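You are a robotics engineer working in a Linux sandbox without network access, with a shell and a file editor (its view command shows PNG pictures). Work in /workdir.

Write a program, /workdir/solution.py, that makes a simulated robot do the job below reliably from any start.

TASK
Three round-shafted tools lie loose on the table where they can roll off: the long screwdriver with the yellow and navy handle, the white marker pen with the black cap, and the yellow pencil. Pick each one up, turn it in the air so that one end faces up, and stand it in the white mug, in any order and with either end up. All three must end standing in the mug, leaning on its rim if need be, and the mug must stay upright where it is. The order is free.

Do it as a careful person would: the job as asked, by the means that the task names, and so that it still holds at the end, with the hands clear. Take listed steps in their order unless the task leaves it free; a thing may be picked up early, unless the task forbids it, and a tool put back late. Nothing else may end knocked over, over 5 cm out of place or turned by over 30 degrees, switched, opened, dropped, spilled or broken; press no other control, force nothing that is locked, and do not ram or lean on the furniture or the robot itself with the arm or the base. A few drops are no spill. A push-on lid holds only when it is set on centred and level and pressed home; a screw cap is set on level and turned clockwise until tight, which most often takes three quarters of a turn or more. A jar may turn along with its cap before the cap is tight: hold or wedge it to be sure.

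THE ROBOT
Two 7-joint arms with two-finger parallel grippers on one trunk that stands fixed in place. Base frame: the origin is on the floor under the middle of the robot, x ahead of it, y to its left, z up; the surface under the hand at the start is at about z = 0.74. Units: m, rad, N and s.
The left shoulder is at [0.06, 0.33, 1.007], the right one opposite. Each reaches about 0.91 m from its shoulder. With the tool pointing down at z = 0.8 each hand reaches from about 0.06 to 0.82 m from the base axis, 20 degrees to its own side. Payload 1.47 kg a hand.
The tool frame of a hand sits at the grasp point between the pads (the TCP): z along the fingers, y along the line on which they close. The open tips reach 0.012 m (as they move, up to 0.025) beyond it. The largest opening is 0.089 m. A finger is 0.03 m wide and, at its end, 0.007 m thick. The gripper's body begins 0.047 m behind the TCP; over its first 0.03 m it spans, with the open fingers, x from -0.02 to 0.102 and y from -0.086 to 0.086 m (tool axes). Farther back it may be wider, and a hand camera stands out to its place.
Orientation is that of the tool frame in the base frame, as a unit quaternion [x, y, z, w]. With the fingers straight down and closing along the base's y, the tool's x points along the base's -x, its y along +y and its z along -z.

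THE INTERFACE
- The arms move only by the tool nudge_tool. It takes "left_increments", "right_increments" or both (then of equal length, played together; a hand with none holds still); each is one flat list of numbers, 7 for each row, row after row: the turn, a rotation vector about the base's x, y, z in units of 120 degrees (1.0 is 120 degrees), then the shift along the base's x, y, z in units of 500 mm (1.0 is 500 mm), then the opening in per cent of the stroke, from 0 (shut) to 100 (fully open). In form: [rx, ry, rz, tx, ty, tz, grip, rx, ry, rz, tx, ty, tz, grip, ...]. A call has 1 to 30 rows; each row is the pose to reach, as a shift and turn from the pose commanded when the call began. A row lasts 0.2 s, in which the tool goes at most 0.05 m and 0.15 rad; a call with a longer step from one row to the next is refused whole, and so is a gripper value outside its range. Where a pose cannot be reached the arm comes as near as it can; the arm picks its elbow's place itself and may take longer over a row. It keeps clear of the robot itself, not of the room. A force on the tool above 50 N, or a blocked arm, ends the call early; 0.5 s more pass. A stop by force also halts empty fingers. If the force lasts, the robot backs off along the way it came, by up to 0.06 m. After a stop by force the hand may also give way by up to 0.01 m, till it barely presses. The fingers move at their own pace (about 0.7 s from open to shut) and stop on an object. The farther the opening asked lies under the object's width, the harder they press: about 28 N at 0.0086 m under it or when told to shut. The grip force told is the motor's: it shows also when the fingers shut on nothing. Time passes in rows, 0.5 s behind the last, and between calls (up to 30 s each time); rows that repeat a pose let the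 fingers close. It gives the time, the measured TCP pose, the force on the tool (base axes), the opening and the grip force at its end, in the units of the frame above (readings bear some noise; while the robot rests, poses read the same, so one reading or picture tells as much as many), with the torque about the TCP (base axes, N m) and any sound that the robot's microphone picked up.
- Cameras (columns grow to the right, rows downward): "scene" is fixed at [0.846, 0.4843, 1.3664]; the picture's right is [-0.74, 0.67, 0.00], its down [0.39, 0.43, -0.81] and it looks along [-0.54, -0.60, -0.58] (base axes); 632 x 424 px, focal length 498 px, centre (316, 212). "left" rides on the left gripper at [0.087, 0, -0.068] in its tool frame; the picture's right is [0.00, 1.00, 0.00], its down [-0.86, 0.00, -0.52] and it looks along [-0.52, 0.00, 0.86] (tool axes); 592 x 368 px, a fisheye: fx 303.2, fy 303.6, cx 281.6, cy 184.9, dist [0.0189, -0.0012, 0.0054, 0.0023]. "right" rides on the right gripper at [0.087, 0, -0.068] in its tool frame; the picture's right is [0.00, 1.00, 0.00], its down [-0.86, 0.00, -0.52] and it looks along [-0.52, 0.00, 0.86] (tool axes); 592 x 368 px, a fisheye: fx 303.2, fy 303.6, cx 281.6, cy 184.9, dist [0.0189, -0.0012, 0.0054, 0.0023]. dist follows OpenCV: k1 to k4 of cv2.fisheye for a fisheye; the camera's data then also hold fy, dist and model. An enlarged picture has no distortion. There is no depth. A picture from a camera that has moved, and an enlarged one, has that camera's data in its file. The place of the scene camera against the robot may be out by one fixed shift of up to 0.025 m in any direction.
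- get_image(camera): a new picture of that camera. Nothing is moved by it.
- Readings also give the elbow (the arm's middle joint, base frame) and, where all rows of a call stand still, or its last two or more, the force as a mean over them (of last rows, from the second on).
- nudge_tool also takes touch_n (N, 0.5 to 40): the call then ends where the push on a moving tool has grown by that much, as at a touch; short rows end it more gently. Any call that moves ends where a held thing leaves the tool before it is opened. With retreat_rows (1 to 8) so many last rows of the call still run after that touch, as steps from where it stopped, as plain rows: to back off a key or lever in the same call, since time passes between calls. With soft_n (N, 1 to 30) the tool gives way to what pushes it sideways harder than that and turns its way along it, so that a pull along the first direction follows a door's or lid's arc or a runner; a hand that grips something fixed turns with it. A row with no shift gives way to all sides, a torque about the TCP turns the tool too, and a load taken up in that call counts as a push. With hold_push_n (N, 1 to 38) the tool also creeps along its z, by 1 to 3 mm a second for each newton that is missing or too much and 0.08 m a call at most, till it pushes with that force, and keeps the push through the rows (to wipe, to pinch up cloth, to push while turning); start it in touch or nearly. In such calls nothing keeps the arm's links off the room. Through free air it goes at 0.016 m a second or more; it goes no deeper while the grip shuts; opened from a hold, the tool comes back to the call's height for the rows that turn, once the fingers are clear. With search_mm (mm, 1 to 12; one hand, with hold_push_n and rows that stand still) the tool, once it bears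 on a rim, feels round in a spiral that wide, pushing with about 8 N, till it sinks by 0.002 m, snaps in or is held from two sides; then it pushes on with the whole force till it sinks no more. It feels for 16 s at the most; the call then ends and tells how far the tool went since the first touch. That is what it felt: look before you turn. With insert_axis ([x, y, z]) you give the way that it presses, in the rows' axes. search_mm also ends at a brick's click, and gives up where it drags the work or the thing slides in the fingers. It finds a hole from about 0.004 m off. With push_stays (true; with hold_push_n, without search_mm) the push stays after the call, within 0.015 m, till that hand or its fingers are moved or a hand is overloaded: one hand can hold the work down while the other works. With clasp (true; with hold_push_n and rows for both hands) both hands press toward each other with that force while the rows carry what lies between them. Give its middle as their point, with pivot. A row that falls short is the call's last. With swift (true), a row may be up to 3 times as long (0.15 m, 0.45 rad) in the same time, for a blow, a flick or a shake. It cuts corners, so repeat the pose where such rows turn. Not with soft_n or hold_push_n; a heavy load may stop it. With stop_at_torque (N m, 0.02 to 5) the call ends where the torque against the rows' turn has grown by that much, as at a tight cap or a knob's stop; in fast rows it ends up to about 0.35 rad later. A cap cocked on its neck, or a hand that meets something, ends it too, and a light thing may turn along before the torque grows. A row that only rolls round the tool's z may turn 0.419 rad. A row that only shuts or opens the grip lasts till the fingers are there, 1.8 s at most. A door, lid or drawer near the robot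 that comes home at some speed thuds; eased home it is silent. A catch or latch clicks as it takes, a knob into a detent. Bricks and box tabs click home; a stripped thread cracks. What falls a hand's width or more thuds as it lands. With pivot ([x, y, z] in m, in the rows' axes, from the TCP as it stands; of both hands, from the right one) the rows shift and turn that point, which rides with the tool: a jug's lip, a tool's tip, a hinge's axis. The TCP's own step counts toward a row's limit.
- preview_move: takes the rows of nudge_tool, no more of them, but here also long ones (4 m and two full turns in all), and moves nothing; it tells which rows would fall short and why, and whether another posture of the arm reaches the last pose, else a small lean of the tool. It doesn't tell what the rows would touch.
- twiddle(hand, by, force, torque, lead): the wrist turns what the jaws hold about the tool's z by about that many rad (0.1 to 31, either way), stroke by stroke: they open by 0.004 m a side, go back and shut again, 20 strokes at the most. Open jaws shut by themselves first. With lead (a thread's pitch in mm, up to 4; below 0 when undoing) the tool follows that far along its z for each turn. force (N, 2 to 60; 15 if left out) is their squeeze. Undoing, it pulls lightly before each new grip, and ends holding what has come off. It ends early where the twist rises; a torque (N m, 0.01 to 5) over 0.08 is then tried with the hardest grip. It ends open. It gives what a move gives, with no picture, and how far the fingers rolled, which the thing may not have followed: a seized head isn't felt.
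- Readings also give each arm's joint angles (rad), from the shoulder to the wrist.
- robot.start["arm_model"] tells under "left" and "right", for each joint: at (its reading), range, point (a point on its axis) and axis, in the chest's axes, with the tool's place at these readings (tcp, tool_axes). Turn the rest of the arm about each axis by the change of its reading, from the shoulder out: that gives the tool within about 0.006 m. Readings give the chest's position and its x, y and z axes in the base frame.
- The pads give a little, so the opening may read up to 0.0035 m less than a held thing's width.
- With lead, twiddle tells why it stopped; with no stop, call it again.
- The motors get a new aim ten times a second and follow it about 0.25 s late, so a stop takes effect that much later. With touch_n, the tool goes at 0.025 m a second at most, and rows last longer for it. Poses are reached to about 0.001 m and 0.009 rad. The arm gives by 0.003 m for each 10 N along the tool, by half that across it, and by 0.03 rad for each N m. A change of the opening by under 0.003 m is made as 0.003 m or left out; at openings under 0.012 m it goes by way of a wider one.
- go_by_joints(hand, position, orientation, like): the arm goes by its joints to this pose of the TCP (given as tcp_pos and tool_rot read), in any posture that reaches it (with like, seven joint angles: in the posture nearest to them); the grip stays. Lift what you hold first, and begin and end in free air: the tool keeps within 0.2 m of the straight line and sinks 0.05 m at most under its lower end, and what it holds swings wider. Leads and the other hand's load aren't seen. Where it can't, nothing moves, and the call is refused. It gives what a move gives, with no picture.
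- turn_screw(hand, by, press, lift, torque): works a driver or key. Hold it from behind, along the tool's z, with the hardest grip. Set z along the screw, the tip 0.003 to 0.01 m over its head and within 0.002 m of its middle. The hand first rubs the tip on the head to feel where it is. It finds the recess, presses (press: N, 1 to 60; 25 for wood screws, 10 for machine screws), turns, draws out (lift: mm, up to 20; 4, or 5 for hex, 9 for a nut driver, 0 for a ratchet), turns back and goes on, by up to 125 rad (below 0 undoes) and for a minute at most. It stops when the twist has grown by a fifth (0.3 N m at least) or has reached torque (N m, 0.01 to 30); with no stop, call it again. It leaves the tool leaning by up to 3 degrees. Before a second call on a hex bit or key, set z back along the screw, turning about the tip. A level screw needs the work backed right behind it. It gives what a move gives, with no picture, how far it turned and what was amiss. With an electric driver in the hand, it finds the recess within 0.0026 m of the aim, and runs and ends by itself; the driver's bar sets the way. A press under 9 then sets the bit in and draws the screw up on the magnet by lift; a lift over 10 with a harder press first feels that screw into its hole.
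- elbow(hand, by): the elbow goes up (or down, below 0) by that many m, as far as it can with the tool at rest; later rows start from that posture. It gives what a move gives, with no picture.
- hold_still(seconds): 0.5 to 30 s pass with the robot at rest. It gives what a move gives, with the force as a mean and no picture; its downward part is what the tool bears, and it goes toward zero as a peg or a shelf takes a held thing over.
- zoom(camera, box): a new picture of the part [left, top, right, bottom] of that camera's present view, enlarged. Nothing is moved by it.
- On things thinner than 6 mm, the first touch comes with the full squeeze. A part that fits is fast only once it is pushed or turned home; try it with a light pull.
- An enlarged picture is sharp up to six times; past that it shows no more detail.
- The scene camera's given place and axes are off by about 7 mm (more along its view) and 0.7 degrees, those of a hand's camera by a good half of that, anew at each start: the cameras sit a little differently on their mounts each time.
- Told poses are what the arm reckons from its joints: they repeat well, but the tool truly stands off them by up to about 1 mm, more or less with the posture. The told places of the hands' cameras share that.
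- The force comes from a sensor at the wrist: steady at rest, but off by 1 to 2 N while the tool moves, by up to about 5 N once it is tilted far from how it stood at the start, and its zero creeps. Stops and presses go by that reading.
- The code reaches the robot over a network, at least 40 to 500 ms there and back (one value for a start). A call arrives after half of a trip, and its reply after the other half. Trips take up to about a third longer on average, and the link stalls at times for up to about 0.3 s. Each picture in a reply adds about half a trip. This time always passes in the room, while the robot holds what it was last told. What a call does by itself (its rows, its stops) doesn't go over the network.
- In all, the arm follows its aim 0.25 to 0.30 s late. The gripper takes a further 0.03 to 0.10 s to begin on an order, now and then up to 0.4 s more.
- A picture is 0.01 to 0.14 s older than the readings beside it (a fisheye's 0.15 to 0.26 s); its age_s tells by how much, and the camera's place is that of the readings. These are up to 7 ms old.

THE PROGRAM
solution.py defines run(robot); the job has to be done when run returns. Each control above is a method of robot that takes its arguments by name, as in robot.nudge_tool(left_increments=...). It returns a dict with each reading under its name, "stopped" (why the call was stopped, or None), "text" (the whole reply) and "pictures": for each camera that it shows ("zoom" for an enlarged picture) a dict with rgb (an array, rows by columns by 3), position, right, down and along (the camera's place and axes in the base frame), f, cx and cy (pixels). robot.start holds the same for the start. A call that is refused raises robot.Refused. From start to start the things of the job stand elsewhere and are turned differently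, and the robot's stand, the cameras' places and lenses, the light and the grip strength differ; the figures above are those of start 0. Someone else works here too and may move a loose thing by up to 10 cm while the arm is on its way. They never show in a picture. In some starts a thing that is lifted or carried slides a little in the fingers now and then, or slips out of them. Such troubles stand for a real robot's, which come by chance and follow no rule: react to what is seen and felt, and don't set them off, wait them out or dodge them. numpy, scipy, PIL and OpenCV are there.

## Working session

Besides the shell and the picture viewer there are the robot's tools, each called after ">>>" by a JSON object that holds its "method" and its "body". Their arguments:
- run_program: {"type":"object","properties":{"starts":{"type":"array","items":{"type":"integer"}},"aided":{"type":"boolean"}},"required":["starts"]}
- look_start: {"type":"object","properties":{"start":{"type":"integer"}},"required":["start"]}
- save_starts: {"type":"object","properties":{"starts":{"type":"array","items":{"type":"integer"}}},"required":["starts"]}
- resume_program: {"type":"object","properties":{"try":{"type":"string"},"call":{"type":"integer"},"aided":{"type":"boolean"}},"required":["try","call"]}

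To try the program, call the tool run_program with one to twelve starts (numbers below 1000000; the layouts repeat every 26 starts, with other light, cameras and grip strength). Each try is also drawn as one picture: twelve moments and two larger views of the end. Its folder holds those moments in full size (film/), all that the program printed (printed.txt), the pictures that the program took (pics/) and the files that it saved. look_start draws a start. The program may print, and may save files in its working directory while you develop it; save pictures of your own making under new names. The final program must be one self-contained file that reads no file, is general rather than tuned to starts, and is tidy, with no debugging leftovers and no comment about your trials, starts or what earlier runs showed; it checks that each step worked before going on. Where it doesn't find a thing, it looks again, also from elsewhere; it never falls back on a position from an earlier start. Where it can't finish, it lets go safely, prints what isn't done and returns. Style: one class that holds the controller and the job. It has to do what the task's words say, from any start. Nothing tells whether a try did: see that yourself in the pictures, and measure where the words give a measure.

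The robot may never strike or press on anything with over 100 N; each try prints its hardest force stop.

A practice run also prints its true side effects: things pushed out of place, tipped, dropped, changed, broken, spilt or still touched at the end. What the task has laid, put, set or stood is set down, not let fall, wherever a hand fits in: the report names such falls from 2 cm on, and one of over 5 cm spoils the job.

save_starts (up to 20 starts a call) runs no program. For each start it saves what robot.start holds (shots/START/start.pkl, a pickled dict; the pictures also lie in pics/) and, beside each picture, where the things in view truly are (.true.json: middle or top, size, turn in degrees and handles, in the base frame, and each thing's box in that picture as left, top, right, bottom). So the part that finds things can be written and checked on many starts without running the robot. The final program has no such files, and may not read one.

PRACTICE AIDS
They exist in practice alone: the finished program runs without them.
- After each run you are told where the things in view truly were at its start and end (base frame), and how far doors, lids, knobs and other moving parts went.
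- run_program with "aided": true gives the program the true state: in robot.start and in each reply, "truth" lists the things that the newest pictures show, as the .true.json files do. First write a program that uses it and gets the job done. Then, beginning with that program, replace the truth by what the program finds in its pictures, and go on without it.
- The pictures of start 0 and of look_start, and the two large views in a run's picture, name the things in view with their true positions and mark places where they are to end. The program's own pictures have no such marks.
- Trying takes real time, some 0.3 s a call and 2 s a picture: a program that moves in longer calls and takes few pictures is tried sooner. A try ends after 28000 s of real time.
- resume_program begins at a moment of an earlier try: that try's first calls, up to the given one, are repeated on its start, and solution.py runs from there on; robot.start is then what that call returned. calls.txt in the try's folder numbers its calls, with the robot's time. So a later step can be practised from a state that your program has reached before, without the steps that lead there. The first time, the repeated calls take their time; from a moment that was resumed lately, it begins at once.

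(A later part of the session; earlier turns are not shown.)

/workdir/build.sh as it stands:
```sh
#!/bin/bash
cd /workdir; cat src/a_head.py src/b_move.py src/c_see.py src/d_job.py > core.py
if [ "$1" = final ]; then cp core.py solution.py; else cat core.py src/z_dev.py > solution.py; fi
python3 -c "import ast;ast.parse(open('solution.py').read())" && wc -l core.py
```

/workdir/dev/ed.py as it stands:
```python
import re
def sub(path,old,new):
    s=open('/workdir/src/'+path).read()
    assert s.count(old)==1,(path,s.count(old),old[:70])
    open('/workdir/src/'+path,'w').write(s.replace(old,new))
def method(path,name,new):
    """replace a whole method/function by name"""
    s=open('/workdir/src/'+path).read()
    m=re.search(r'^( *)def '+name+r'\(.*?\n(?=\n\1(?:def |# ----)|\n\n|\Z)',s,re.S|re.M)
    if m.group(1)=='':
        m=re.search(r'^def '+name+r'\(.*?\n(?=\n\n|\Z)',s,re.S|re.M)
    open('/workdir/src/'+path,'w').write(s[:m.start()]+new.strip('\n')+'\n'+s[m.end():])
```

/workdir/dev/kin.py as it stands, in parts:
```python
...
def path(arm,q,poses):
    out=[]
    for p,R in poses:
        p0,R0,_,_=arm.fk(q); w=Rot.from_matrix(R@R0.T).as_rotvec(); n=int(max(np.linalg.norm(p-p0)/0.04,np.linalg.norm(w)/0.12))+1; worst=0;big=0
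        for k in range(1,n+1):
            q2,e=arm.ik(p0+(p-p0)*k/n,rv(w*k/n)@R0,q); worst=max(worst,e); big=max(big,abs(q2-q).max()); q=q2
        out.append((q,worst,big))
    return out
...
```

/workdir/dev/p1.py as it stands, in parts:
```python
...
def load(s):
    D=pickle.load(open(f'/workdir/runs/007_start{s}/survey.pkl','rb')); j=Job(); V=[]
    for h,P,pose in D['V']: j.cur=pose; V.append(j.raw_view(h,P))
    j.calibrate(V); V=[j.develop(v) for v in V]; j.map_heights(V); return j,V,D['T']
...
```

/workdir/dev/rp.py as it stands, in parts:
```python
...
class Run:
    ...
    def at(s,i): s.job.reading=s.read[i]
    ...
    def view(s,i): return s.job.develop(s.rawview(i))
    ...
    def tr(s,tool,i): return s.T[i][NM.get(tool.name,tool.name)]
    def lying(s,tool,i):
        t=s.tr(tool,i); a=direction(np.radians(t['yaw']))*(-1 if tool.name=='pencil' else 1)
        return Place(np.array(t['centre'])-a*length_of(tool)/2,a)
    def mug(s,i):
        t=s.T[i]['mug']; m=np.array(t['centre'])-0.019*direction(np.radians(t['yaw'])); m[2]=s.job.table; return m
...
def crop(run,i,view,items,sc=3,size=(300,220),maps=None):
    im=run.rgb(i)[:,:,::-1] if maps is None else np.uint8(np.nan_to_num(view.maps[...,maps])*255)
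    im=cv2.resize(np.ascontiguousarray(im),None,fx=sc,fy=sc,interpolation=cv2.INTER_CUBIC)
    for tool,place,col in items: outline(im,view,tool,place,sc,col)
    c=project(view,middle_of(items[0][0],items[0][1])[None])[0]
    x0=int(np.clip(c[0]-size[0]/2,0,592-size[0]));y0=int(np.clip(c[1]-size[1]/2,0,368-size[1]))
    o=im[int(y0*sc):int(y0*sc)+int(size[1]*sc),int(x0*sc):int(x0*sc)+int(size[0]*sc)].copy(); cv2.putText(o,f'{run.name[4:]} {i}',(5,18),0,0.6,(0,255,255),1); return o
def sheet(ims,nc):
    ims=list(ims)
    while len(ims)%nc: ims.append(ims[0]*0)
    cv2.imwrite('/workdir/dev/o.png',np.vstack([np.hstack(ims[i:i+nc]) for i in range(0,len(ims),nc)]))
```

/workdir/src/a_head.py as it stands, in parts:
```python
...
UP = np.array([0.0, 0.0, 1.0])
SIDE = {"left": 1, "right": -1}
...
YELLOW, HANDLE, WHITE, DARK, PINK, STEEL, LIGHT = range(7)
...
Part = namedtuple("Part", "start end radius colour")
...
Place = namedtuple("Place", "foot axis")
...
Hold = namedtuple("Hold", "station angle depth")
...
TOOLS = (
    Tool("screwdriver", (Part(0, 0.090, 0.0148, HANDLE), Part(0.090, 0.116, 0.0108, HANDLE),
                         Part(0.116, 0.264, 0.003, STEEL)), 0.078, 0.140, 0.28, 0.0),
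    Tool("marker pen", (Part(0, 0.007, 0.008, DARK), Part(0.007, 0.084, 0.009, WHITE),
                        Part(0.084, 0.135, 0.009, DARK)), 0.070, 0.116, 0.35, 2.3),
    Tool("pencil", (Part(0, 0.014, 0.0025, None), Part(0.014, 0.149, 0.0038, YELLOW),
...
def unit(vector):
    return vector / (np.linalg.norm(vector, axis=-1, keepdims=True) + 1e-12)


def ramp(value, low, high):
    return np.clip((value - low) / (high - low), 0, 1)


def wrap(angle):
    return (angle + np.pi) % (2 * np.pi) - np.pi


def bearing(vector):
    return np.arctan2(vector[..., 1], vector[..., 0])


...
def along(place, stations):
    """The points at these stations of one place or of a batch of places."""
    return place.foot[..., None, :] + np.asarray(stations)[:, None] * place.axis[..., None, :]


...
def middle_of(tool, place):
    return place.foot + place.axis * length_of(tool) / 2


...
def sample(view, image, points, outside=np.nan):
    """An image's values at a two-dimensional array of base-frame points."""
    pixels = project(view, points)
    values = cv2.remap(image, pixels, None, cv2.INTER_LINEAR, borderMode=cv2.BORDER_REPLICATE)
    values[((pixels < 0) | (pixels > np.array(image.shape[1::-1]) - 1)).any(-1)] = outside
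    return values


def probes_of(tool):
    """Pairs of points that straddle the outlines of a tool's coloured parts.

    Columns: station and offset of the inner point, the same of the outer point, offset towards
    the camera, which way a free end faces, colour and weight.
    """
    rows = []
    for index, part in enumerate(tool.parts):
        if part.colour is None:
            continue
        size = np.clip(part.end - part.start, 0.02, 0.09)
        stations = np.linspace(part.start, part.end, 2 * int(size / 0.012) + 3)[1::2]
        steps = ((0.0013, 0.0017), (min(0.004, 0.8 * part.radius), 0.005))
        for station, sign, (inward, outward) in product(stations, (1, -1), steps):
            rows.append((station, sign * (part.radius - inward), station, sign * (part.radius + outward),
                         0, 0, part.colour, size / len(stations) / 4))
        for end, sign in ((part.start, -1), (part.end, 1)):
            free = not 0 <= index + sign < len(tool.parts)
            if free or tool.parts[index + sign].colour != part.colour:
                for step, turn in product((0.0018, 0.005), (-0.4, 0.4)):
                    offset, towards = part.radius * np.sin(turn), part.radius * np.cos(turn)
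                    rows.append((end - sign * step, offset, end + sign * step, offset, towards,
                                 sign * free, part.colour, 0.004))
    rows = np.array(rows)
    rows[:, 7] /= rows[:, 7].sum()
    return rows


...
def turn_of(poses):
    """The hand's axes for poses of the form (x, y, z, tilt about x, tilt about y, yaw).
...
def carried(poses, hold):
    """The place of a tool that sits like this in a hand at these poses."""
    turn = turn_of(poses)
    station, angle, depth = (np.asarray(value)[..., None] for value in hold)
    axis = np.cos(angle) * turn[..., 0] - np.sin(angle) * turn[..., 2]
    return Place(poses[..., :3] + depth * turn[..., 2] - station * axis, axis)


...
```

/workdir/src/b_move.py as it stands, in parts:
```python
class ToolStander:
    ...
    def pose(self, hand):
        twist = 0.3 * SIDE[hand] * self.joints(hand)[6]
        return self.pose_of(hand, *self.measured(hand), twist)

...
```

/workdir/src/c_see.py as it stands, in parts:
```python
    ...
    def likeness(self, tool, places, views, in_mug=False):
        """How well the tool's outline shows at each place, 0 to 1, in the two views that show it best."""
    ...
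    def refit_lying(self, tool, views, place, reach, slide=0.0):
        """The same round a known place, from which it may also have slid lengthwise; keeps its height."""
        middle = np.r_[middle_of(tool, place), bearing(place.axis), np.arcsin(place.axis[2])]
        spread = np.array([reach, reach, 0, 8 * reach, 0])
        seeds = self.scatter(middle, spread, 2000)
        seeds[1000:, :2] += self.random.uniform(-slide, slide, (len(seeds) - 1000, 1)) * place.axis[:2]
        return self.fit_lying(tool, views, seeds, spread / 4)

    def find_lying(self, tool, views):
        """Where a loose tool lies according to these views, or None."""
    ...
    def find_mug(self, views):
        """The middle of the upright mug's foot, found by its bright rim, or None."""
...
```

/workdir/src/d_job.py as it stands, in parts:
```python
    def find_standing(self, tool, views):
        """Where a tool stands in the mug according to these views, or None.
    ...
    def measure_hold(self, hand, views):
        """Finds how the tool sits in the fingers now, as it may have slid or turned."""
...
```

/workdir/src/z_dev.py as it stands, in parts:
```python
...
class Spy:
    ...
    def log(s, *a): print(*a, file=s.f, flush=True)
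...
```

View /workdir/dev/o.png

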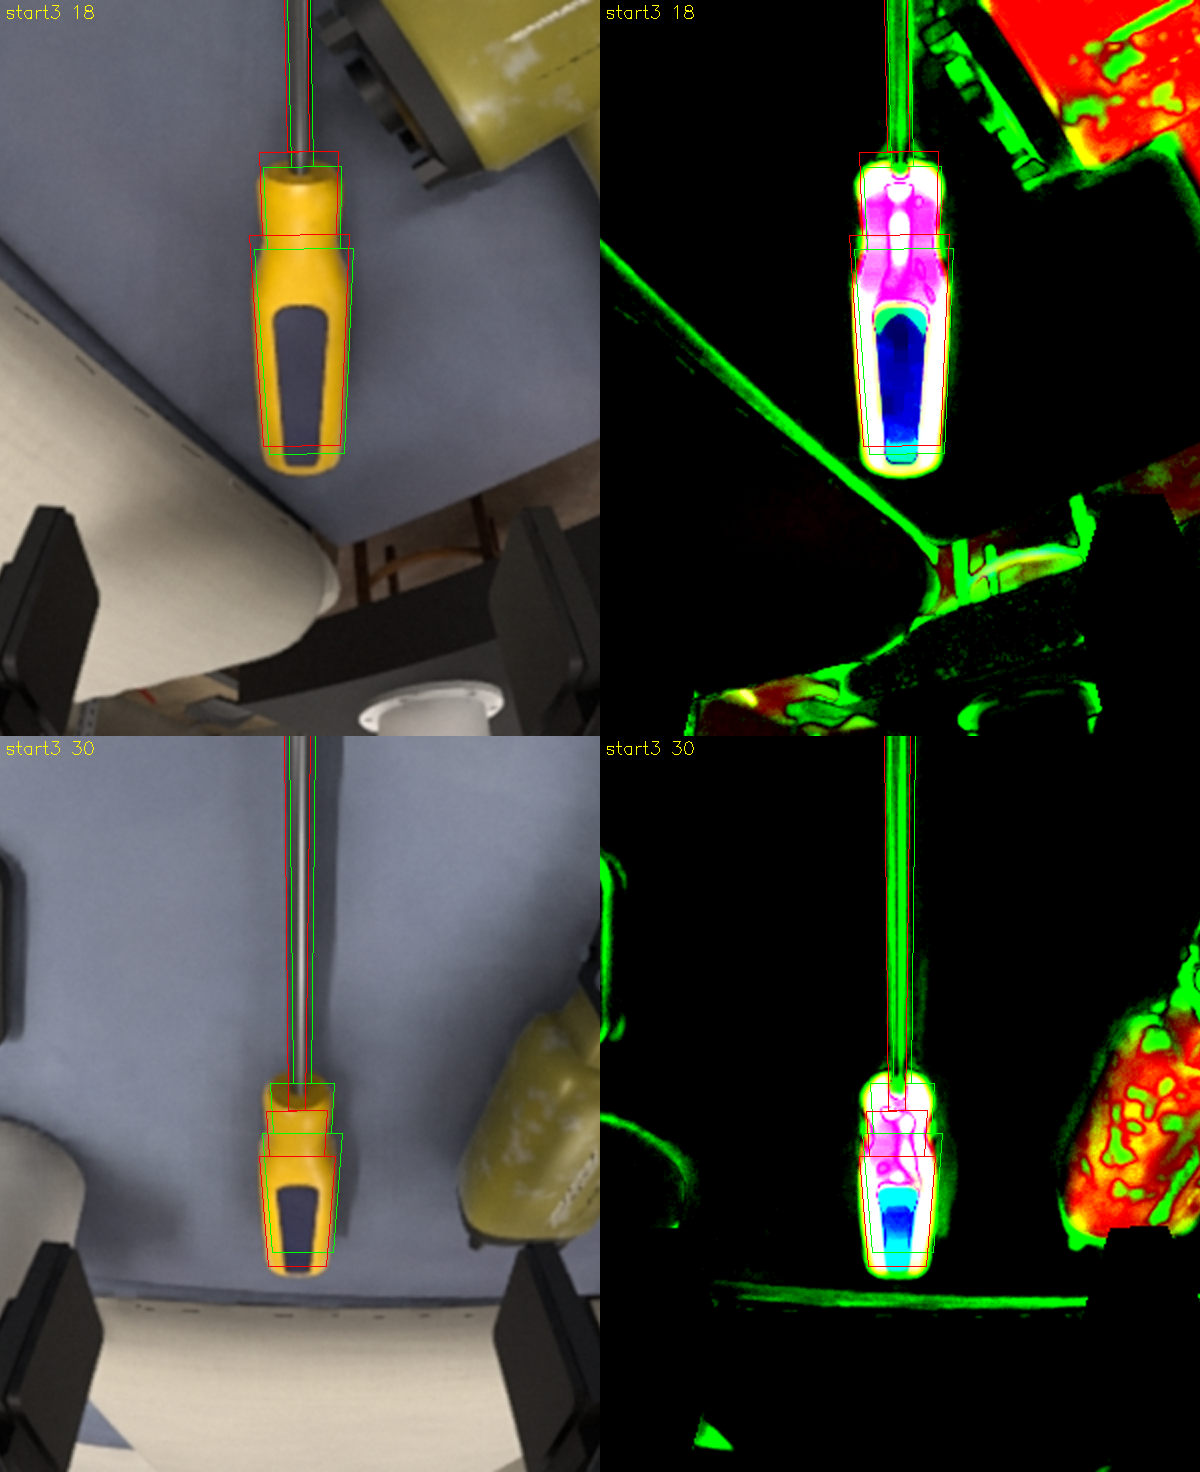

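```bash
cd /workdir; cat > /tmp/t.py <<'EOF'
exec(open('/workdir/dev/rp.py').read())
t=TOOLS[0]
st=np.arange(-0.012,0.13,0.004); off=np.arange(-0.025,0.025,0.0002)
print(np.round(st*1000).astype(int))
for name in ('010_start3','010_start4','010_start7','009_start1'):
  r=Run(name)
  for i in r.shots[8:10]:
    v=r.view(i); tp=r.lying(t,i); across=unit(np.cross(tp.axis,v.position-tp.foot))
    P=along(tp,st)[:,None]+off[:,None]*across
    warm=v.colours[...,0]-v.colours[...,2]
    m=np.nan_to_num(sample(v,np.ascontiguousarray(warm),P))>0.8
    w=[(off[x][-1]-off[x][0])/2*1000 if x.any() else 0 for x in m]
    print(name[4:],i,' '.join('%.1f'%x for x in w),'cam st %.3f'%((v.position-tp.foot)@tp.axis))
np.set_printoptions(precision=2)
for d in sorted(glob.glob('/workdir/runs/0[01][089]_*')):
    R=pickle.load(open(d+'/rec.pkl','rb')); o=os.path.basename(d)
    for h in SIDE:
        q=np.array([r[h+'_joint angles'] for n,k,r in R[14:] if h+'_joint angles' in r])
        o+=f" {h[0]}: J3 {abs(q[:,2]).max():.2f} J5 {abs(q[:,4]).max():.2f} J4 {q[:,3].min():.2f} J6 {q[:,5].min():.2f} J7 {abs(q[:,6]).max():.2f} J2 {q[:,1].max():.2f}"
    print(o, sum('SHORT' in l for l in open(d+'/log.txt')))
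EOF
python3 /tmp/t.py
```

```text
[-12  -8  -4   0   4   8  12  16  20  24  28  32  36  40  44  48  52  56  60  64  68  72  76  80  84  88  92  96 100 104 108 112 116 120 124 128]
start3 18 4.7 12.1 14.0 14.6 14.8 14.9 15.1 15.1 15.2 15.3 15.5 15.6 15.6 15.5 15.6 15.6 15.5 15.6 15.5 15.5 15.3 15.3 15.0 14.2 13.0 11.8 11.1 11.2 11.5 11.7 11.9 11.3 8.4 0.0 0.0 0.0 cam st 0.177
start3 30 13.8 14.3 14.5 14.7 14.8 15.0 15.1 15.4 15.7 15.8 15.8 15.9 15.9 15.8 15.9 15.8 15.8 15.6 15.6 15.6 15.2 14.8 14.4 13.7 12.9 11.9 11.4 11.5 11.8 12.0 11.8 10.9 9.1 5.9 0.0 0.0 cam st 0.261
start4 18 9.4 13.2 14.4 14.8 14.9 15.1 15.1 15.2 15.4 15.6 15.6 15.7 15.7 15.7 15.6 15.6 15.6 15.5 15.5 15.5 15.4 15.3 14.8 13.7 12.4 11.4 11.0 11.4 11.8 11.9 12.0 10.2 0.0 0.0 0.0 0.0 cam st 0.168
start4 30 13.1 13.8 14.2 14.5 14.7 14.9 15.0 15.2 15.6 15.8 15.9 15.9 15.9 15.9 15.9 15.9 15.8 15.8 15.7 15.6 15.4 15.2 14.6 14.0 13.2 12.1 11.4 11.6 11.8 12.0 12.0 11.2 9.3 6.0 0.0 0.0 cam st 0.252
start7 18 8.2 12.9 14.4 14.7 14.8 14.9 15.1 15.2 15.3 15.5 15.5 15.6 15.5 15.5 15.5 15.5 15.5 15.5 15.5 15.4 15.3 15.3 14.7 13.5 12.2 11.4 11.0 11.4 11.7 11.9 11.8 9.7 0.0 0.0 0.0 0.0 cam st 0.157
start7 30 13.6 14.0 14.3 14.5 14.5 14.6 14.7 14.8 14.9 15.1 15.2 15.3 15.4 15.4 15.4 15.4 15.4 15.4 15.5 15.5 15.4 15.0 14.3 13.6 12.6 11.7 11.6 11.8 12.0 12.0 11.6 10.3 8.3 0.0 0.0 0.0 cam st 0.238
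start1 18 8.6 12.9 14.4 14.7 14.9 15.0 15.1 15.1 15.3 15.4 15.6 15.7 15.6 15.6 15.5 15.5 15.5 15.5 15.3 15.3 15.3 15.2 14.7 13.6 12.2 11.4 11.0 11.3 11.6 11.9 11.8 10.0 0.0 0.0 0.0 0.0 cam st 0.165
start1 30 13.5 14.2 14.4 14.5 14.7 14.9 15.1 15.3 15.4 15.6 15.7 15.8 15.8 15.8 15.8 15.8 15.7 15.7 15.7 15.7 15.5 15.0 14.6 13.8 12.9 11.7 11.2 11.5 11.7 12.0 11.9 10.8 8.6 0.1 0.0 0.0 cam st 0.246
008_start0 l: J3 2.07 J5 3.06 J4 1.09 J6 -1.13 J7 3.07 J2 1.09 r: J3 1.46 J5 1.56 J4 1.66 J6 -1.21 J7 0.99 J2 1.59 2
009_start1 l: J3 0.83 J5 0.38 J4 1.05 J6 -1.57 J7 1.78 J2 1.00 r: J3 1.60 J5 1.25 J4 1.65 J6 -1.37 J7 1.40 J2 0.68 0
009_start18 l: J3 1.23 J5 0.45 J4 1.00 J6 -1.28 J7 1.74 J2 1.36 r: J3 1.71 J5 1.77 J4 1.16 J6 -1.09 J7 2.37 J2 0.98 0
009_start6 l: J3 1.00 J5 1.06 J4 0.82 J6 -1.25 J7 1.49 J2 1.09 r: J3 1.64 J5 1.94 J4 0.69 J6 -1.26 J7 1.49 J2 1.69 0
010_start10 l: J3 1.91 J5 0.36 J4 1.01 J6 -1.58 J7 0.91 J2 0.99 r: J3 1.58 J5 1.37 J4 1.21 J6 -1.41 J7 1.85 J2 0.93 0
010_start2 l: J3 1.22 J5 0.95 J4 0.76 J6 -1.34 J7 1.58 J2 1.20 r: J3 1.61 J5 1.84 J4 0.85 J6 -1.32 J7 2.24 J2 1.08 0
010_start3 l: J3 0.71 J5 0.72 J4 1.07 J6 -1.46 J7 1.53 J2 1.00 r: J3 1.57 J5 1.75 J4 1.18 J6 -1.15 J7 2.33 J2 1.60 0
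010_start4 l: J3 1.15 J5 0.45 J4 1.06 J6 -1.34 J7 1.14 J2 1.11 r: J3 1.72 J5 1.59 J4 1.02 J6 -1.19 J7 1.62 J2 1.57 0
010_start5 l: J3 0.70 J5 0.74 J4 0.82 J6 -1.27 J7 0.59 J2 1.15 r: J3 1.24 J5 1.81 J4 0.96 J6 -1.32 J7 2.17 J2 1.09 0
010_start7 l: J3 1.00 J5 0.93 J4 1.11 J6 -1.42 J7 1.80 J2 1.01 r: J3 1.53 J5 1.42 J4 0.76 J6 -1.30 J7 1.96 J2 1.51 0
010_start8 l: J3 1.26 J5 0.92 J4 1.07 J6 -1.43 J7 2.44 J2 1.01 r: J3 2.17 J5 1.49 J4 0.70 J6 -1.26 J7 1.80 J2 1.21 0
010_start9 l: J3 0.77 J5 0.62 J4 0.86 J6 -0.90 J7 0.57 J2 1.11 r: J3 1.67 J5 3.03 J4 0.41 J6 -1.66 J7 3.06 J2 1.70 12
```

```bash
cd /workdir; cat > dev/pe.py <<'EOF'
"""offline perception evaluation on recorded aided runs: pe.py kinds [run globs]"""
exec(open('/workdir/dev/rp.py').read())
import re,multiprocessing as mp
cv2.setNumThreads(1)
TN={t.name:t for t in TOOLS}
def events(name):
    ev=[];shots=[];pend=[];hold=None;last=[]
    for l in open(f'/workdir/runs/{name}/log.txt'):
        m=re.match(r'  #(\d+) get_image',l)
        if m: pend.append(int(m[1])); continue
        m=re.match(r'> pick (\w+) ([a-z ]+) \[(.*)\]',l)
        if m: hand,tool,hold=m[1],TN[m[2]],Hold(*map(float,m[3].split())); pend=[]
        if l.startswith('refit_lying'): ev.append(('hover',pend[-1:],tool,hold,hand)); pend=[]
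        if l.startswith('find_mug'):
            last=pend[-8:] if not ev else pend[-3:]; pend=[]; ev.append(('mug',last,None,None,None))
        if l.startswith('find_lying') and pend: ev.append(('lying',pend[-2:],TN[re.match(r'find_lying: ([a-z ]+) s=',l)[1]],None,None)); pend=[]
        if l.startswith('measure_hold'): ev.append(('hold',last,tool,hold,hand))
    return ev
def work(a):
    name,kinds=a; r=Run(name); j=r.job; out=[]; sc=[0]; o=j.optimise; cache={}
    def opt(*a,**k):
        x=o(*a,**k); sc[0]=x[1]; return x
    j.optimise=opt; first=True
    for kind,calls,tool,hold,hand in events(name):
        if kind not in kinds and not (kind=='mug' and 'stand' in kinds): continue
        if not calls: continue
        V=[cache.get(i) or cache.setdefault(i,r.view(i)) for i in calls]; i=calls[-1]; r.at(i); j.mug=r.mug(i)
        for k in [k for k in cache if k<i-12]: del cache[k]
        if kind=='hover':
            tp=r.lying(tool,i); ex=Place(tp.foot+np.r_[j.random.normal(size=2)*0.003,0],tp.axis)
            p,s=j.refit_lying(tool,V,ex,0.015,0.1); e=(middle_of(tool,p)-middle_of(tool,tp))*1000
            out.append((kind,tool.name+('-st' if abs(hold.station-tool.grip)<0.004 else '-sh'),name,i,s,[e@tp.axis,e@np.cross(UP,tp.axis),np.degrees(wrap(bearing(p.axis)-bearing(tp.axis)))]))
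        if kind=='lying':
            tp=r.lying(tool,i); p=j.find_lying(tool,V)
            e=(middle_of(tool,p)-middle_of(tool,tp))*1000 if p else np.full(3,np.nan)
            out.append((kind,tool.name,name,i,sc[0],[e@tp.axis,e@np.cross(UP,tp.axis),e[2]]))
        if kind=='hold':
            j.held[hand]=tool,hold
            try: j.measure_hold(hand,V)
            except RuntimeError: pass
            p=carried(j.pose(hand),j.held[hand][1]); e=(middle_of(tool,p)-r.tr(tool,i)['centre'])*1000; T=turn_of(j.pose(hand))
            out.append((kind,f'{tool.name}-{len(V)}',name,i,sc[0],[e@p.axis,e@T[:,1],e@np.cross(p.axis,T[:,1]),100*(j.held[hand][1].angle-hold.angle)])); j.held[hand]=None
        if kind=='mug':
            m=j.find_mug(V)
            if 'mug' in kinds: out.append((kind,str(len(V)),name,i,sc[0],((m-j.mug)*1000)[:2] if m is not None else [np.nan]*2))
            if 'stand' in kinds and len(V) in (2,3) and m is not None:
                j.mug=m
                for t in TOOLS:
                    c=np.array(r.tr(t,i)['centre']); inside=np.linalg.norm((c-m)[:2])<0.05 and c[2]<0.9
                    j.standing={}; p=j.find_standing(t,V)
                    e=(middle_of(t,p)-c)*1000 if p is not None and inside else np.full(3,np.nan if inside else 0)
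                    out.append(('stand',f"{t.name}-{len(V)}{'' if inside else '-NEG'}",name,i,sc[0],e[:2]))
    return out
if __name__=='__main__':
    kinds=sys.argv[1].split(','); names=sorted(os.path.basename(d) for g in (sys.argv[2:] or ['009_*','01*']) for d in glob.glob('/workdir/runs/'+g) if os.path.exists(d+'/rec.pkl'))
    with mp.Pool(2) as P: res=[x for o in P.map(work,[(n,kinds) for n in names],1) for x in o]
    pickle.dump(res,open('/tmp/pe.pkl','wb'))
    for key in sorted({x[:2] for x in res}):
        X=[x for x in res if x[:2]==key]; S=np.array([x[4] for x in X]); E=np.array([x[5] for x in X]); w=X[int(np.nan_to_num(abs(E),nan=99).max(1).argmax())]; lo=X[S.argmax() if 'NEG' in key[1] else S.argmin()]
        print(f"{key[0]:5} {key[1]:18} n={len(X):2} s={S.min():.2f}/{np.median(S):.2f}/{S.max():.2f} @{lo[2][1:]}#{lo[3]}"+('' if 'NEG' in key[1] else f" mean={np.nanmean(E,0)} sd={np.nanstd(E,0)} worst={np.array(w[5])} @{w[2][1:]}#{w[3]}"))
EOF
time OMP_NUM_THREADS=1 OPENBLAS_NUM_THREADS=1 python3 dev/pe.py hover,hold,mug,stand
```

```text
hold  marker pen-1       n=11 s=0.35/0.44/0.48 @10_start10#70 mean=[ 1.  -0.2  0.2  3.7] sd=[1.8 0.4 0.8 6.5] worst=[ 1.  -0.1  1.2 23.7] @10_start2#69
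hold  marker pen-2       n=11 s=0.22/0.28/0.35 @09_start1#66 mean=[ 1.8 -0.4  1.5  6.2] sd=[1.3 0.5 2.5 7.6] worst=[ 0.8 -0.3 -0.5 22.4] @10_start2#67
hold  pencil-1           n=10 s=0.69/0.73/0.76 @10_start2#108 mean=[-1.8  0.4  0.4 -0. ] sd=[0.8 0.4 1.4 0.8] worst=[-3.6  0.4 -0.1 -0.7] @10_start4#112
hold  pencil-2           n=10 s=0.68/0.72/0.79 @10_start2#106 mean=[-1.9  0.2  0.5  0. ] sd=[1.1 0.6 1.4 0.8] worst=[-3.7  1.   0.3 -0.5] @10_start4#110
hold  screwdriver-1      n=11 s=0.36/0.41/0.47 @10_start3#67 mean=[-7.3  0.1  0.4  2.1] sd=[5.8 0.5 0.9 1.3] worst=[-14.   -0.2  -1.3   2.7] @10_start8#43
hold  screwdriver-2      n=11 s=0.39/0.45/0.50 @09_start6#41 mean=[-3.3  0.  -0.   1.4] sd=[4.4 0.6 1.1 2.3] worst=[-12.   -0.   -1.   -0.5] @10_start10#41
hover marker pen-st      n=11 s=0.38/0.45/0.52 @10_start8#57 mean=[ 2.2  1.2 -0.4] sd=[1.  0.5 0.5] worst=[ 4.6  1.2 -0.4] @10_start9#56
hover pencil-sh          n= 7 s=0.82/0.90/0.94 @10_start10#85 mean=[-0.6 -0.9  0.5] sd=[1.6 1.  0.3] worst=[-2.9 -0.4  0.2] @10_start3#107
hover pencil-st          n=13 s=0.79/0.95/0.96 @09_start18#96 mean=[-1.  -0.3 -0.1] sd=[0.9 0.9 0.5] worst=[-2.3 -0.5  0.8] @09_start18#96
hover screwdriver-sh     n=12 s=0.49/0.53/0.61 @10_start8#18 mean=[ 1.1  0.  -0.2] sd=[1.8 0.8 0.3] worst=[ 4.6  0.9 -0.4] @10_start3#18
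hover screwdriver-st     n=12 s=0.54/0.61/0.63 @10_start2#30 mean=[ 3.6 -0.2 -0.1] sd=[9.1 1.1 0.4] worst=[-13.9   1.9  -0.4] @10_start3#30
mug   1                  n=32 s=0.35/0.53/0.68 @09_start6#107 mean=[ 0.9 -0.5] sd=[1.3 1.9] worst=[-0.1 -3.8] @10_start2#43
mug   2                  n=41 s=0.31/0.63/0.86 @09_start1#119 mean=[ 0.7 -0.1] sd=[1.3 1.7] worst=[ 0.6 -3.2] @10_start2#41
mug   3                  n=22 s=0.38/0.56/0.77 @10_start7#108 mean=[ 0.4 -0.8] sd=[1.1 1.5] worst=[ 0. -3.] @10_start4#123
mug   8                  n=11 s=0.76/0.83/0.86 @10_start10#15 mean=[0.4 0. ] sd=[1.1 1.3] worst=[ 1.1 -2.4] @10_start2#15
stand marker pen-2       n=16 s=0.17/0.21/0.25 @09_start6#117 mean=[3.3 4.2] sd=[1.3 1.2] worst=[nan nan] @09_start6#117
stand marker pen-2-NEG   n=25 s=0.04/0.09/0.11 @10_start4#69
stand marker pen-3       n=14 s=0.20/0.21/0.25 @10_start10#137 mean=[3.8 3.3] sd=[2.2 1.5] worst=[9.2 4.1] @10_start7#108
stand marker pen-3-NEG   n= 8 s=0.10/0.12/0.13 @10_start3#78
stand pencil-2           n= 3 s=0.46/0.53/0.55 @09_start18#134 mean=[1.2 1.7] sd=[1. 2.] worst=[-0.   4.4] @09_start1#119
stand pencil-2-NEG       n=38 s=0.00/0.17/0.19 @09_start18#79
stand pencil-3           n= 7 s=0.55/0.58/0.59 @10_start7#108 mean=[ 1.1 -0.2] sd=[2.  1.2] worst=[ 3.9 -2. ] @10_start7#108
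stand pencil-3-NEG       n=15 s=0.19/0.24/0.26 @10_start10#54
stand screwdriver-2      n=30 s=0.39/0.44/0.51 @09_start6#53 mean=[1.4 1.3] sd=[1.5 1.9] worst=[0.5 4.8] @10_start3#91
stand screwdriver-2-NEG  n=11 s=0.09/0.09/0.13 @10_start9#40
stand screwdriver-3      n=22 s=0.42/0.47/0.54 @10_start10#137 mean=[0.1 0.1] sd=[1.6 1.3] worst=[0.4 4. ] @10_start3#104
real	0m44.073s
user	1m24.716s
sys	0m1.249s
```

```bash
cd /workdir; cat > /tmp/t.py <<'EOF'
exec(open('/workdir/dev/rp.py').read())
t=TOOLS[1]; ims=[]
import re
def raw(r,i,v,p,size,sc):
    return crop(r,i,v,[(t,p,(0,255,0))],sc,size)
rows=[]
for name,calls in (('010_start7',(105,107,108)),('009_start1',(64,66,68))):
    r=Run(name); print([ (i,r.R[i][1]['camera']) for i in r.shots[8:]])
    for i in calls:
        v=r.view(i); c=np.array(r.tr(t,i)['centre']); p=Place(c-UP*0.0675,UP)
        a=crop(r,i,v,[(t,p,(0,255,0))],3,(100,130))
        b=crop(r,i,v,[(t,p,(0,255,0))],3,(100,130),[DARK,WHITE,WHITE])
        v.maps[...,0]=ramp(v.colours[...,0]-v.colours[...,2],0,0.6); v.maps[...,1]=ramp(v.colours[...,1],-2,1)
        c1=crop(r,i,v,[(t,p,(0,255,0))],3,(100,130),[0,0,0]);c2=crop(r,i,v,[(t,p,(0,255,0))],3,(100,130),[1,1,1])
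        rows.append(np.vstack([a,b,c1]))
sheet(rows,6)
EOF
python3 /tmp/t.py
```

```text
[(18, 'left'), (30, 'left'), (38, 'right'), (40, 'right'), (42, 'right'), (50, 'right'), (52, 'right'), (53, 'left'), (56, 'left'), (65, 'right'), (67, 'right'), (69, 'right'), (77, 'right'), (79, 'right'), (80, 'left'), (84, 'left'), (93, 'right'), (95, 'right'), (97, 'right'), (105, 'right'), (107, 'right'), (108, 'left')]
[(18, 'left'), (30, 'left'), (39, 'right'), (41, 'right'), (43, 'right'), (51, 'right'), (53, 'right'), (56, 'left'), (64, 'right'), (66, 'right'), (68, 'right'), (76, 'right'), (78, 'right'), (81, 'left'), (90, 'right'), (92, 'right'), (96, 'left'), (105, 'right'), (107, 'right'), (109, 'right'), (117, 'right'), (119, 'right')]
```

View /workdir/dev/o.png

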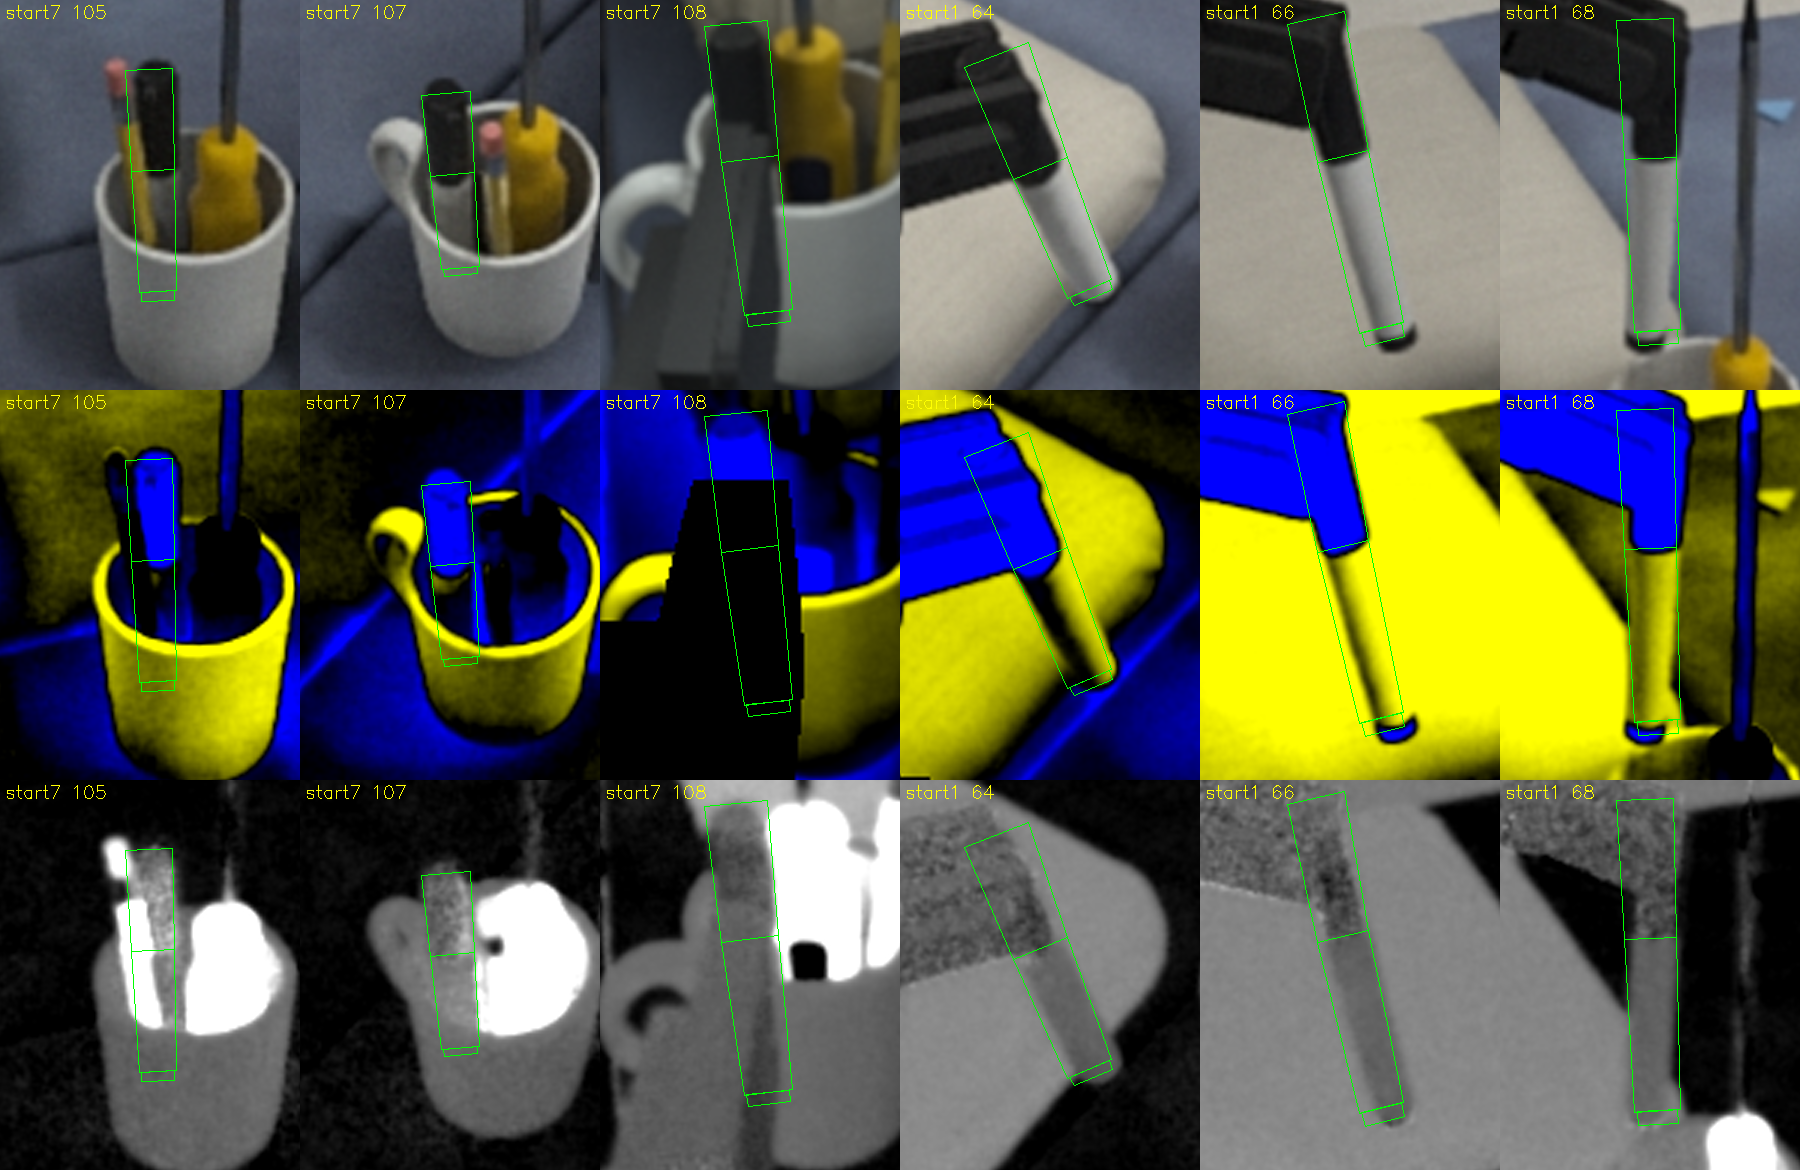

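```bash
cd /workdir; cat > /tmp/e2.py <<'EOF'
import sys; sys.path.insert(0,'/workdir/dev')
from ed import *
sub('a_head.py','''(Part(0, 0.090, 0.0148, HANDLE), Part(0.090, 0.116, 0.0108, HANDLE),
                         Part(0.116, 0.264, 0.003, STEEL))''','''(Part(0, 0.082, 0.015, HANDLE), Part(0.082, 0.112, 0.0115, HANDLE),
                         Part(0.112, 0.264, 0.003, STEEL))''')
sub('a_head.py','''            free = not 0 <= index + sign < len(tool.parts)
            if free or tool.parts[index + sign].colour != part.colour:
                for step, turn in product((0.0018, 0.005), (-0.4, 0.4)):
                    offset, towards = part.radius * np.sin(turn), part.radius * np.cos(turn)
                    rows.append((end - sign * step, offset, end + sign * step, offset, towards,
                                 sign * free, part.colour, 0.004))
''','''            beside = tool.parts[index + sign] if 0 <= index + sign < len(tool.parts) else Part(0, 0, 0, None)
            if beside.colour != part.colour and beside.radius < 2 * part.radius:
                facing = sign * (beside.radius < part.radius / 2)
                for step, turn in product((0.0018, 0.005), (-0.55, 0.55)):
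                    offset, towards = part.radius * np.sin(turn), part.radius * np.cos(turn)
                    rows.append((end - sign * step, offset, end + sign * step, offset, towards,
                                 facing, part.colour, 0.0025 + 0.5 * part.radius))
''')
EOF
python3 /tmp/e2.py; ./build.sh; export OMP_NUM_THREADS=1 OPENBLAS_NUM_THREADS=1; python3 dev/pe.py hover,hold,stand
```

```text
1216 core.py
hold  marker pen-1       n=11 s=0.38/0.46/0.51 @10_start10#70 mean=[ 1.4 -0.2  0.1  3.6] sd=[1.8 0.4 0.8 6.6] worst=[ 1.  -0.1  1.1 23.9] @10_start2#69
hold  marker pen-2       n=11 s=0.25/0.31/0.37 @10_start10#68 mean=[ 1.7 -0.4  1.1  5.9] sd=[1.3 0.5 2.4 7.5] worst=[ 1.  -0.3 -0.1 22.6] @10_start2#67
hold  pencil-1           n=10 s=0.68/0.73/0.76 @10_start2#108 mean=[-1.7  0.4  0.4 -0. ] sd=[0.9 0.4 1.4 0.8] worst=[-3.7  0.4 -0.2 -0.7] @10_start4#112
hold  pencil-2           n=10 s=0.68/0.72/0.79 @10_start2#106 mean=[-1.9  0.2  0.4  0.2] sd=[1.1 0.6 1.3 0.8] worst=[-3.8  1.   0.3 -0.3] @10_start4#110
hold  screwdriver-1      n=11 s=0.40/0.43/0.52 @10_start3#67 mean=[-2.3  0.1  0.4  2.1] sd=[2.7 0.5 2.1 2.2] worst=[-2.3  0.4 -2.9  8.3] @10_start3#67
hold  screwdriver-2      n=11 s=0.38/0.45/0.50 @10_start3#65 mean=[-0.5  0.  -0.1  1.5] sd=[4.2 0.6 1.1 2.3] worst=[ 5.9  0.6 -2.8  7.8] @10_start3#65
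hover marker pen-st      n=11 s=0.38/0.46/0.52 @10_start8#57 mean=[ 2.2  1.  -0.1] sd=[1.1 0.6 0.6] worst=[ 4.3  1.2 -0.2] @10_start9#56
hover pencil-sh          n= 7 s=0.82/0.90/0.95 @10_start10#85 mean=[-0.8 -0.8  0.4] sd=[1.5 1.  0.4] worst=[-2.9 -0.5 -0. ] @10_start3#107
hover pencil-st          n=13 s=0.80/0.96/0.97 @09_start18#96 mean=[-1.  -0.3 -0. ] sd=[0.9 0.9 0.4] worst=[-2.3 -0.4  0.7] @09_start18#96
hover screwdriver-sh     n=12 s=0.56/0.59/0.67 @10_start8#18 mean=[ 2.5 -0.2 -0.3] sd=[1.2 0.8 0.4] worst=[ 5.2 -0.5 -0.3] @10_start2#18
hover screwdriver-st     n=12 s=0.55/0.62/0.64 @09_start6#30 mean=[-0.3 -0.2 -0.1] sd=[3.2 0.9 0.4] worst=[7.3 0.2 0.2] @09_start6#30
stand marker pen-2       n=16 s=0.16/0.20/0.25 @09_start6#117 mean=[3.4 4.4] sd=[1.4 1.1] worst=[nan nan] @09_start6#117
stand marker pen-2-NEG   n=25 s=0.04/0.08/0.10 @10_start2#67
stand marker pen-3       n=14 s=0.19/0.20/0.26 @10_start10#137 mean=[3.8 3.5] sd=[2.1 1.5] worst=[8.4 4.6] @10_start7#108
stand marker pen-3-NEG   n= 8 s=0.08/0.10/0.13 @10_start3#78
stand pencil-2           n= 3 s=0.44/0.52/0.55 @09_start18#134 mean=[1.1 1.5] sd=[1.1 2.2] worst=[-0.4  4.6] @09_start1#119
stand pencil-2-NEG       n=38 s=0.00/0.17/0.19 @09_start1#53
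stand pencil-3           n= 7 s=0.54/0.58/0.58 @10_start7#108 mean=[1.1 0.2] sd=[2.1 1.9] worst=[2.7 4.4] @10_start2#119
stand pencil-3-NEG       n=15 s=0.19/0.24/0.24 @10_start5#53
stand screwdriver-2      n=30 s=0.39/0.44/0.53 @09_start18#134 mean=[-0.2 -1. ] sd=[1.5 1.9] worst=[-4.3 -0. ] @10_start3#133
stand screwdriver-2-NEG  n=11 s=0.05/0.07/0.09 @10_start9#40
stand screwdriver-3      n=22 s=0.43/0.47/0.51 @10_start2#80 mean=[-0.8 -1.4] sd=[1.6 1.5] worst=[-1.7 -4.3] @10_start2#54
```

```bash
cd /workdir; cat > /tmp/t.py <<'EOF'
exec(open('/workdir/dev/rp.py').read())
np.set_printoptions(precision=0,suppress=True,linewidth=170)
t=TOOLS[0]; ims=[]
for name,i in (('009_start6',30),('010_start3',30),('010_start2',18)):
    r=Run(name); j=r.job; v=r.view(i); tp=r.lying(t,i); p,s=j.refit_lying(t,[v],tp,0.015,0.1)
    d=(p.foot-tp.foot)@tp.axis; sh=np.arange(-0.012,0.0121,0.002); P=Place(p.foot+(sh-d)[:,None]*p.axis,np.tile(p.axis,(len(sh),1)))
    pr=j.probes[t.name].copy(); side=pr[:,0]==pr[:,2]
    print(name,i,round(d*1000,1),sh*1000)
    for nm,m in (('body',side&(pr[:,0]<.082)),('neck',side&(pr[:,0]>.082)&(pr[:,0]<.112)),('shaft',side&(pr[:,0]>.112)),('butt',~side&(pr[:,0]<.02)),('collar',~side&(abs(pr[:,0]-.11)<.02)),('tip',~side&(pr[:,0]>.2))):
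        j.probes[t.name]=pr[m]; print(f'  {nm:7}{pr[m,7].sum():.2f}',j.likeness(t,P,[v])*1000)
    j.probes[t.name]=pr
EOF
python3 /tmp/t.py
```

```text
009_start6 30 7.3 [-12. -10.  -8.  -6.  -4.  -2.   0.   2.   4.   6.   8.  10.  12.]
  body   0.28 [248. 251. 254. 256. 259. 259. 257. 254. 252. 251. 252. 246. 237.]
  neck   0.10 [82. 86. 90. 95. 97. 98. 98. 99. 96. 87. 81. 78. 68.]
  shaft  0.31 [ 95. 120. 120. 124.  96.  71.  83.  90. 109. 119. 121. 121. 122.]
  butt   0.14 [ 0.  0.  0.  0.  0.  0.  2. 21. 48. 84. 98. 87. 57.]
  collar 0.11 [  0.   0.   0.  39.  62. 109. 100.  57.  18.   0.   0.   0.   0.]
  tip    0.05 [0. 0. 0. 0. 0. 0. 0. 0. 0. 0. 0. 0. 0.]
010_start3 30 -2.5 [-12. -10.  -8.  -6.  -4.  -2.   0.   2.   4.   6.   8.  10.  12.]
  body   0.28 [251. 254. 257. 258. 259. 257. 255. 252. 252. 251. 246. 239. 232.]
  neck   0.10 [85. 89. 94. 98. 99. 98. 98. 98. 94. 85. 82. 76. 66.]
  shaft  0.31 [186. 196. 196. 171. 168. 161. 168. 172. 180. 191. 195. 195. 197.]
  butt   0.14 [  0.   0.   0.   0.   0.   3.  28.  60.  94. 100.  83.  46.  22.]
  collar 0.11 [  0.   0.  11.  55.  88. 113.  71.  46.   2.   0.   0.   0.   0.]
  tip    0.05 [0. 0. 0. 0. 0. 0. 0. 0. 0. 0. 0. 0. 0.]
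010_start2 18 5.2 [-12. -10.  -8.  -6.  -4.  -2.   0.   2.   4.   6.   8.  10.  12.]
  body   0.28 [244. 256. 263. 268. 272. 274. 274. 274. 268. 260. 260. 260. 255.]
  neck   0.10 [ 82.  85.  86.  89.  97. 100. 102. 103. 101.  93.  73.  68.  69.]
  shaft  0.31 [50. 32. 13. 38. 39. 17. 32. 44. 50. 55. 44. 38. 35.]
  butt   0.14 [  0.   0.   0.   0.   0.   0.  14.  62. 103. 137.  91.  55.   7.]
  collar 0.11 [  0.   0.   0.   2.  35.  68. 112.  98.  55.  22.   0.   0.   0.]
  tip    0.05 [0. 0. 0. 0. 0. 0. 0. 0. 0. 0. 0. 0. 0.]
```

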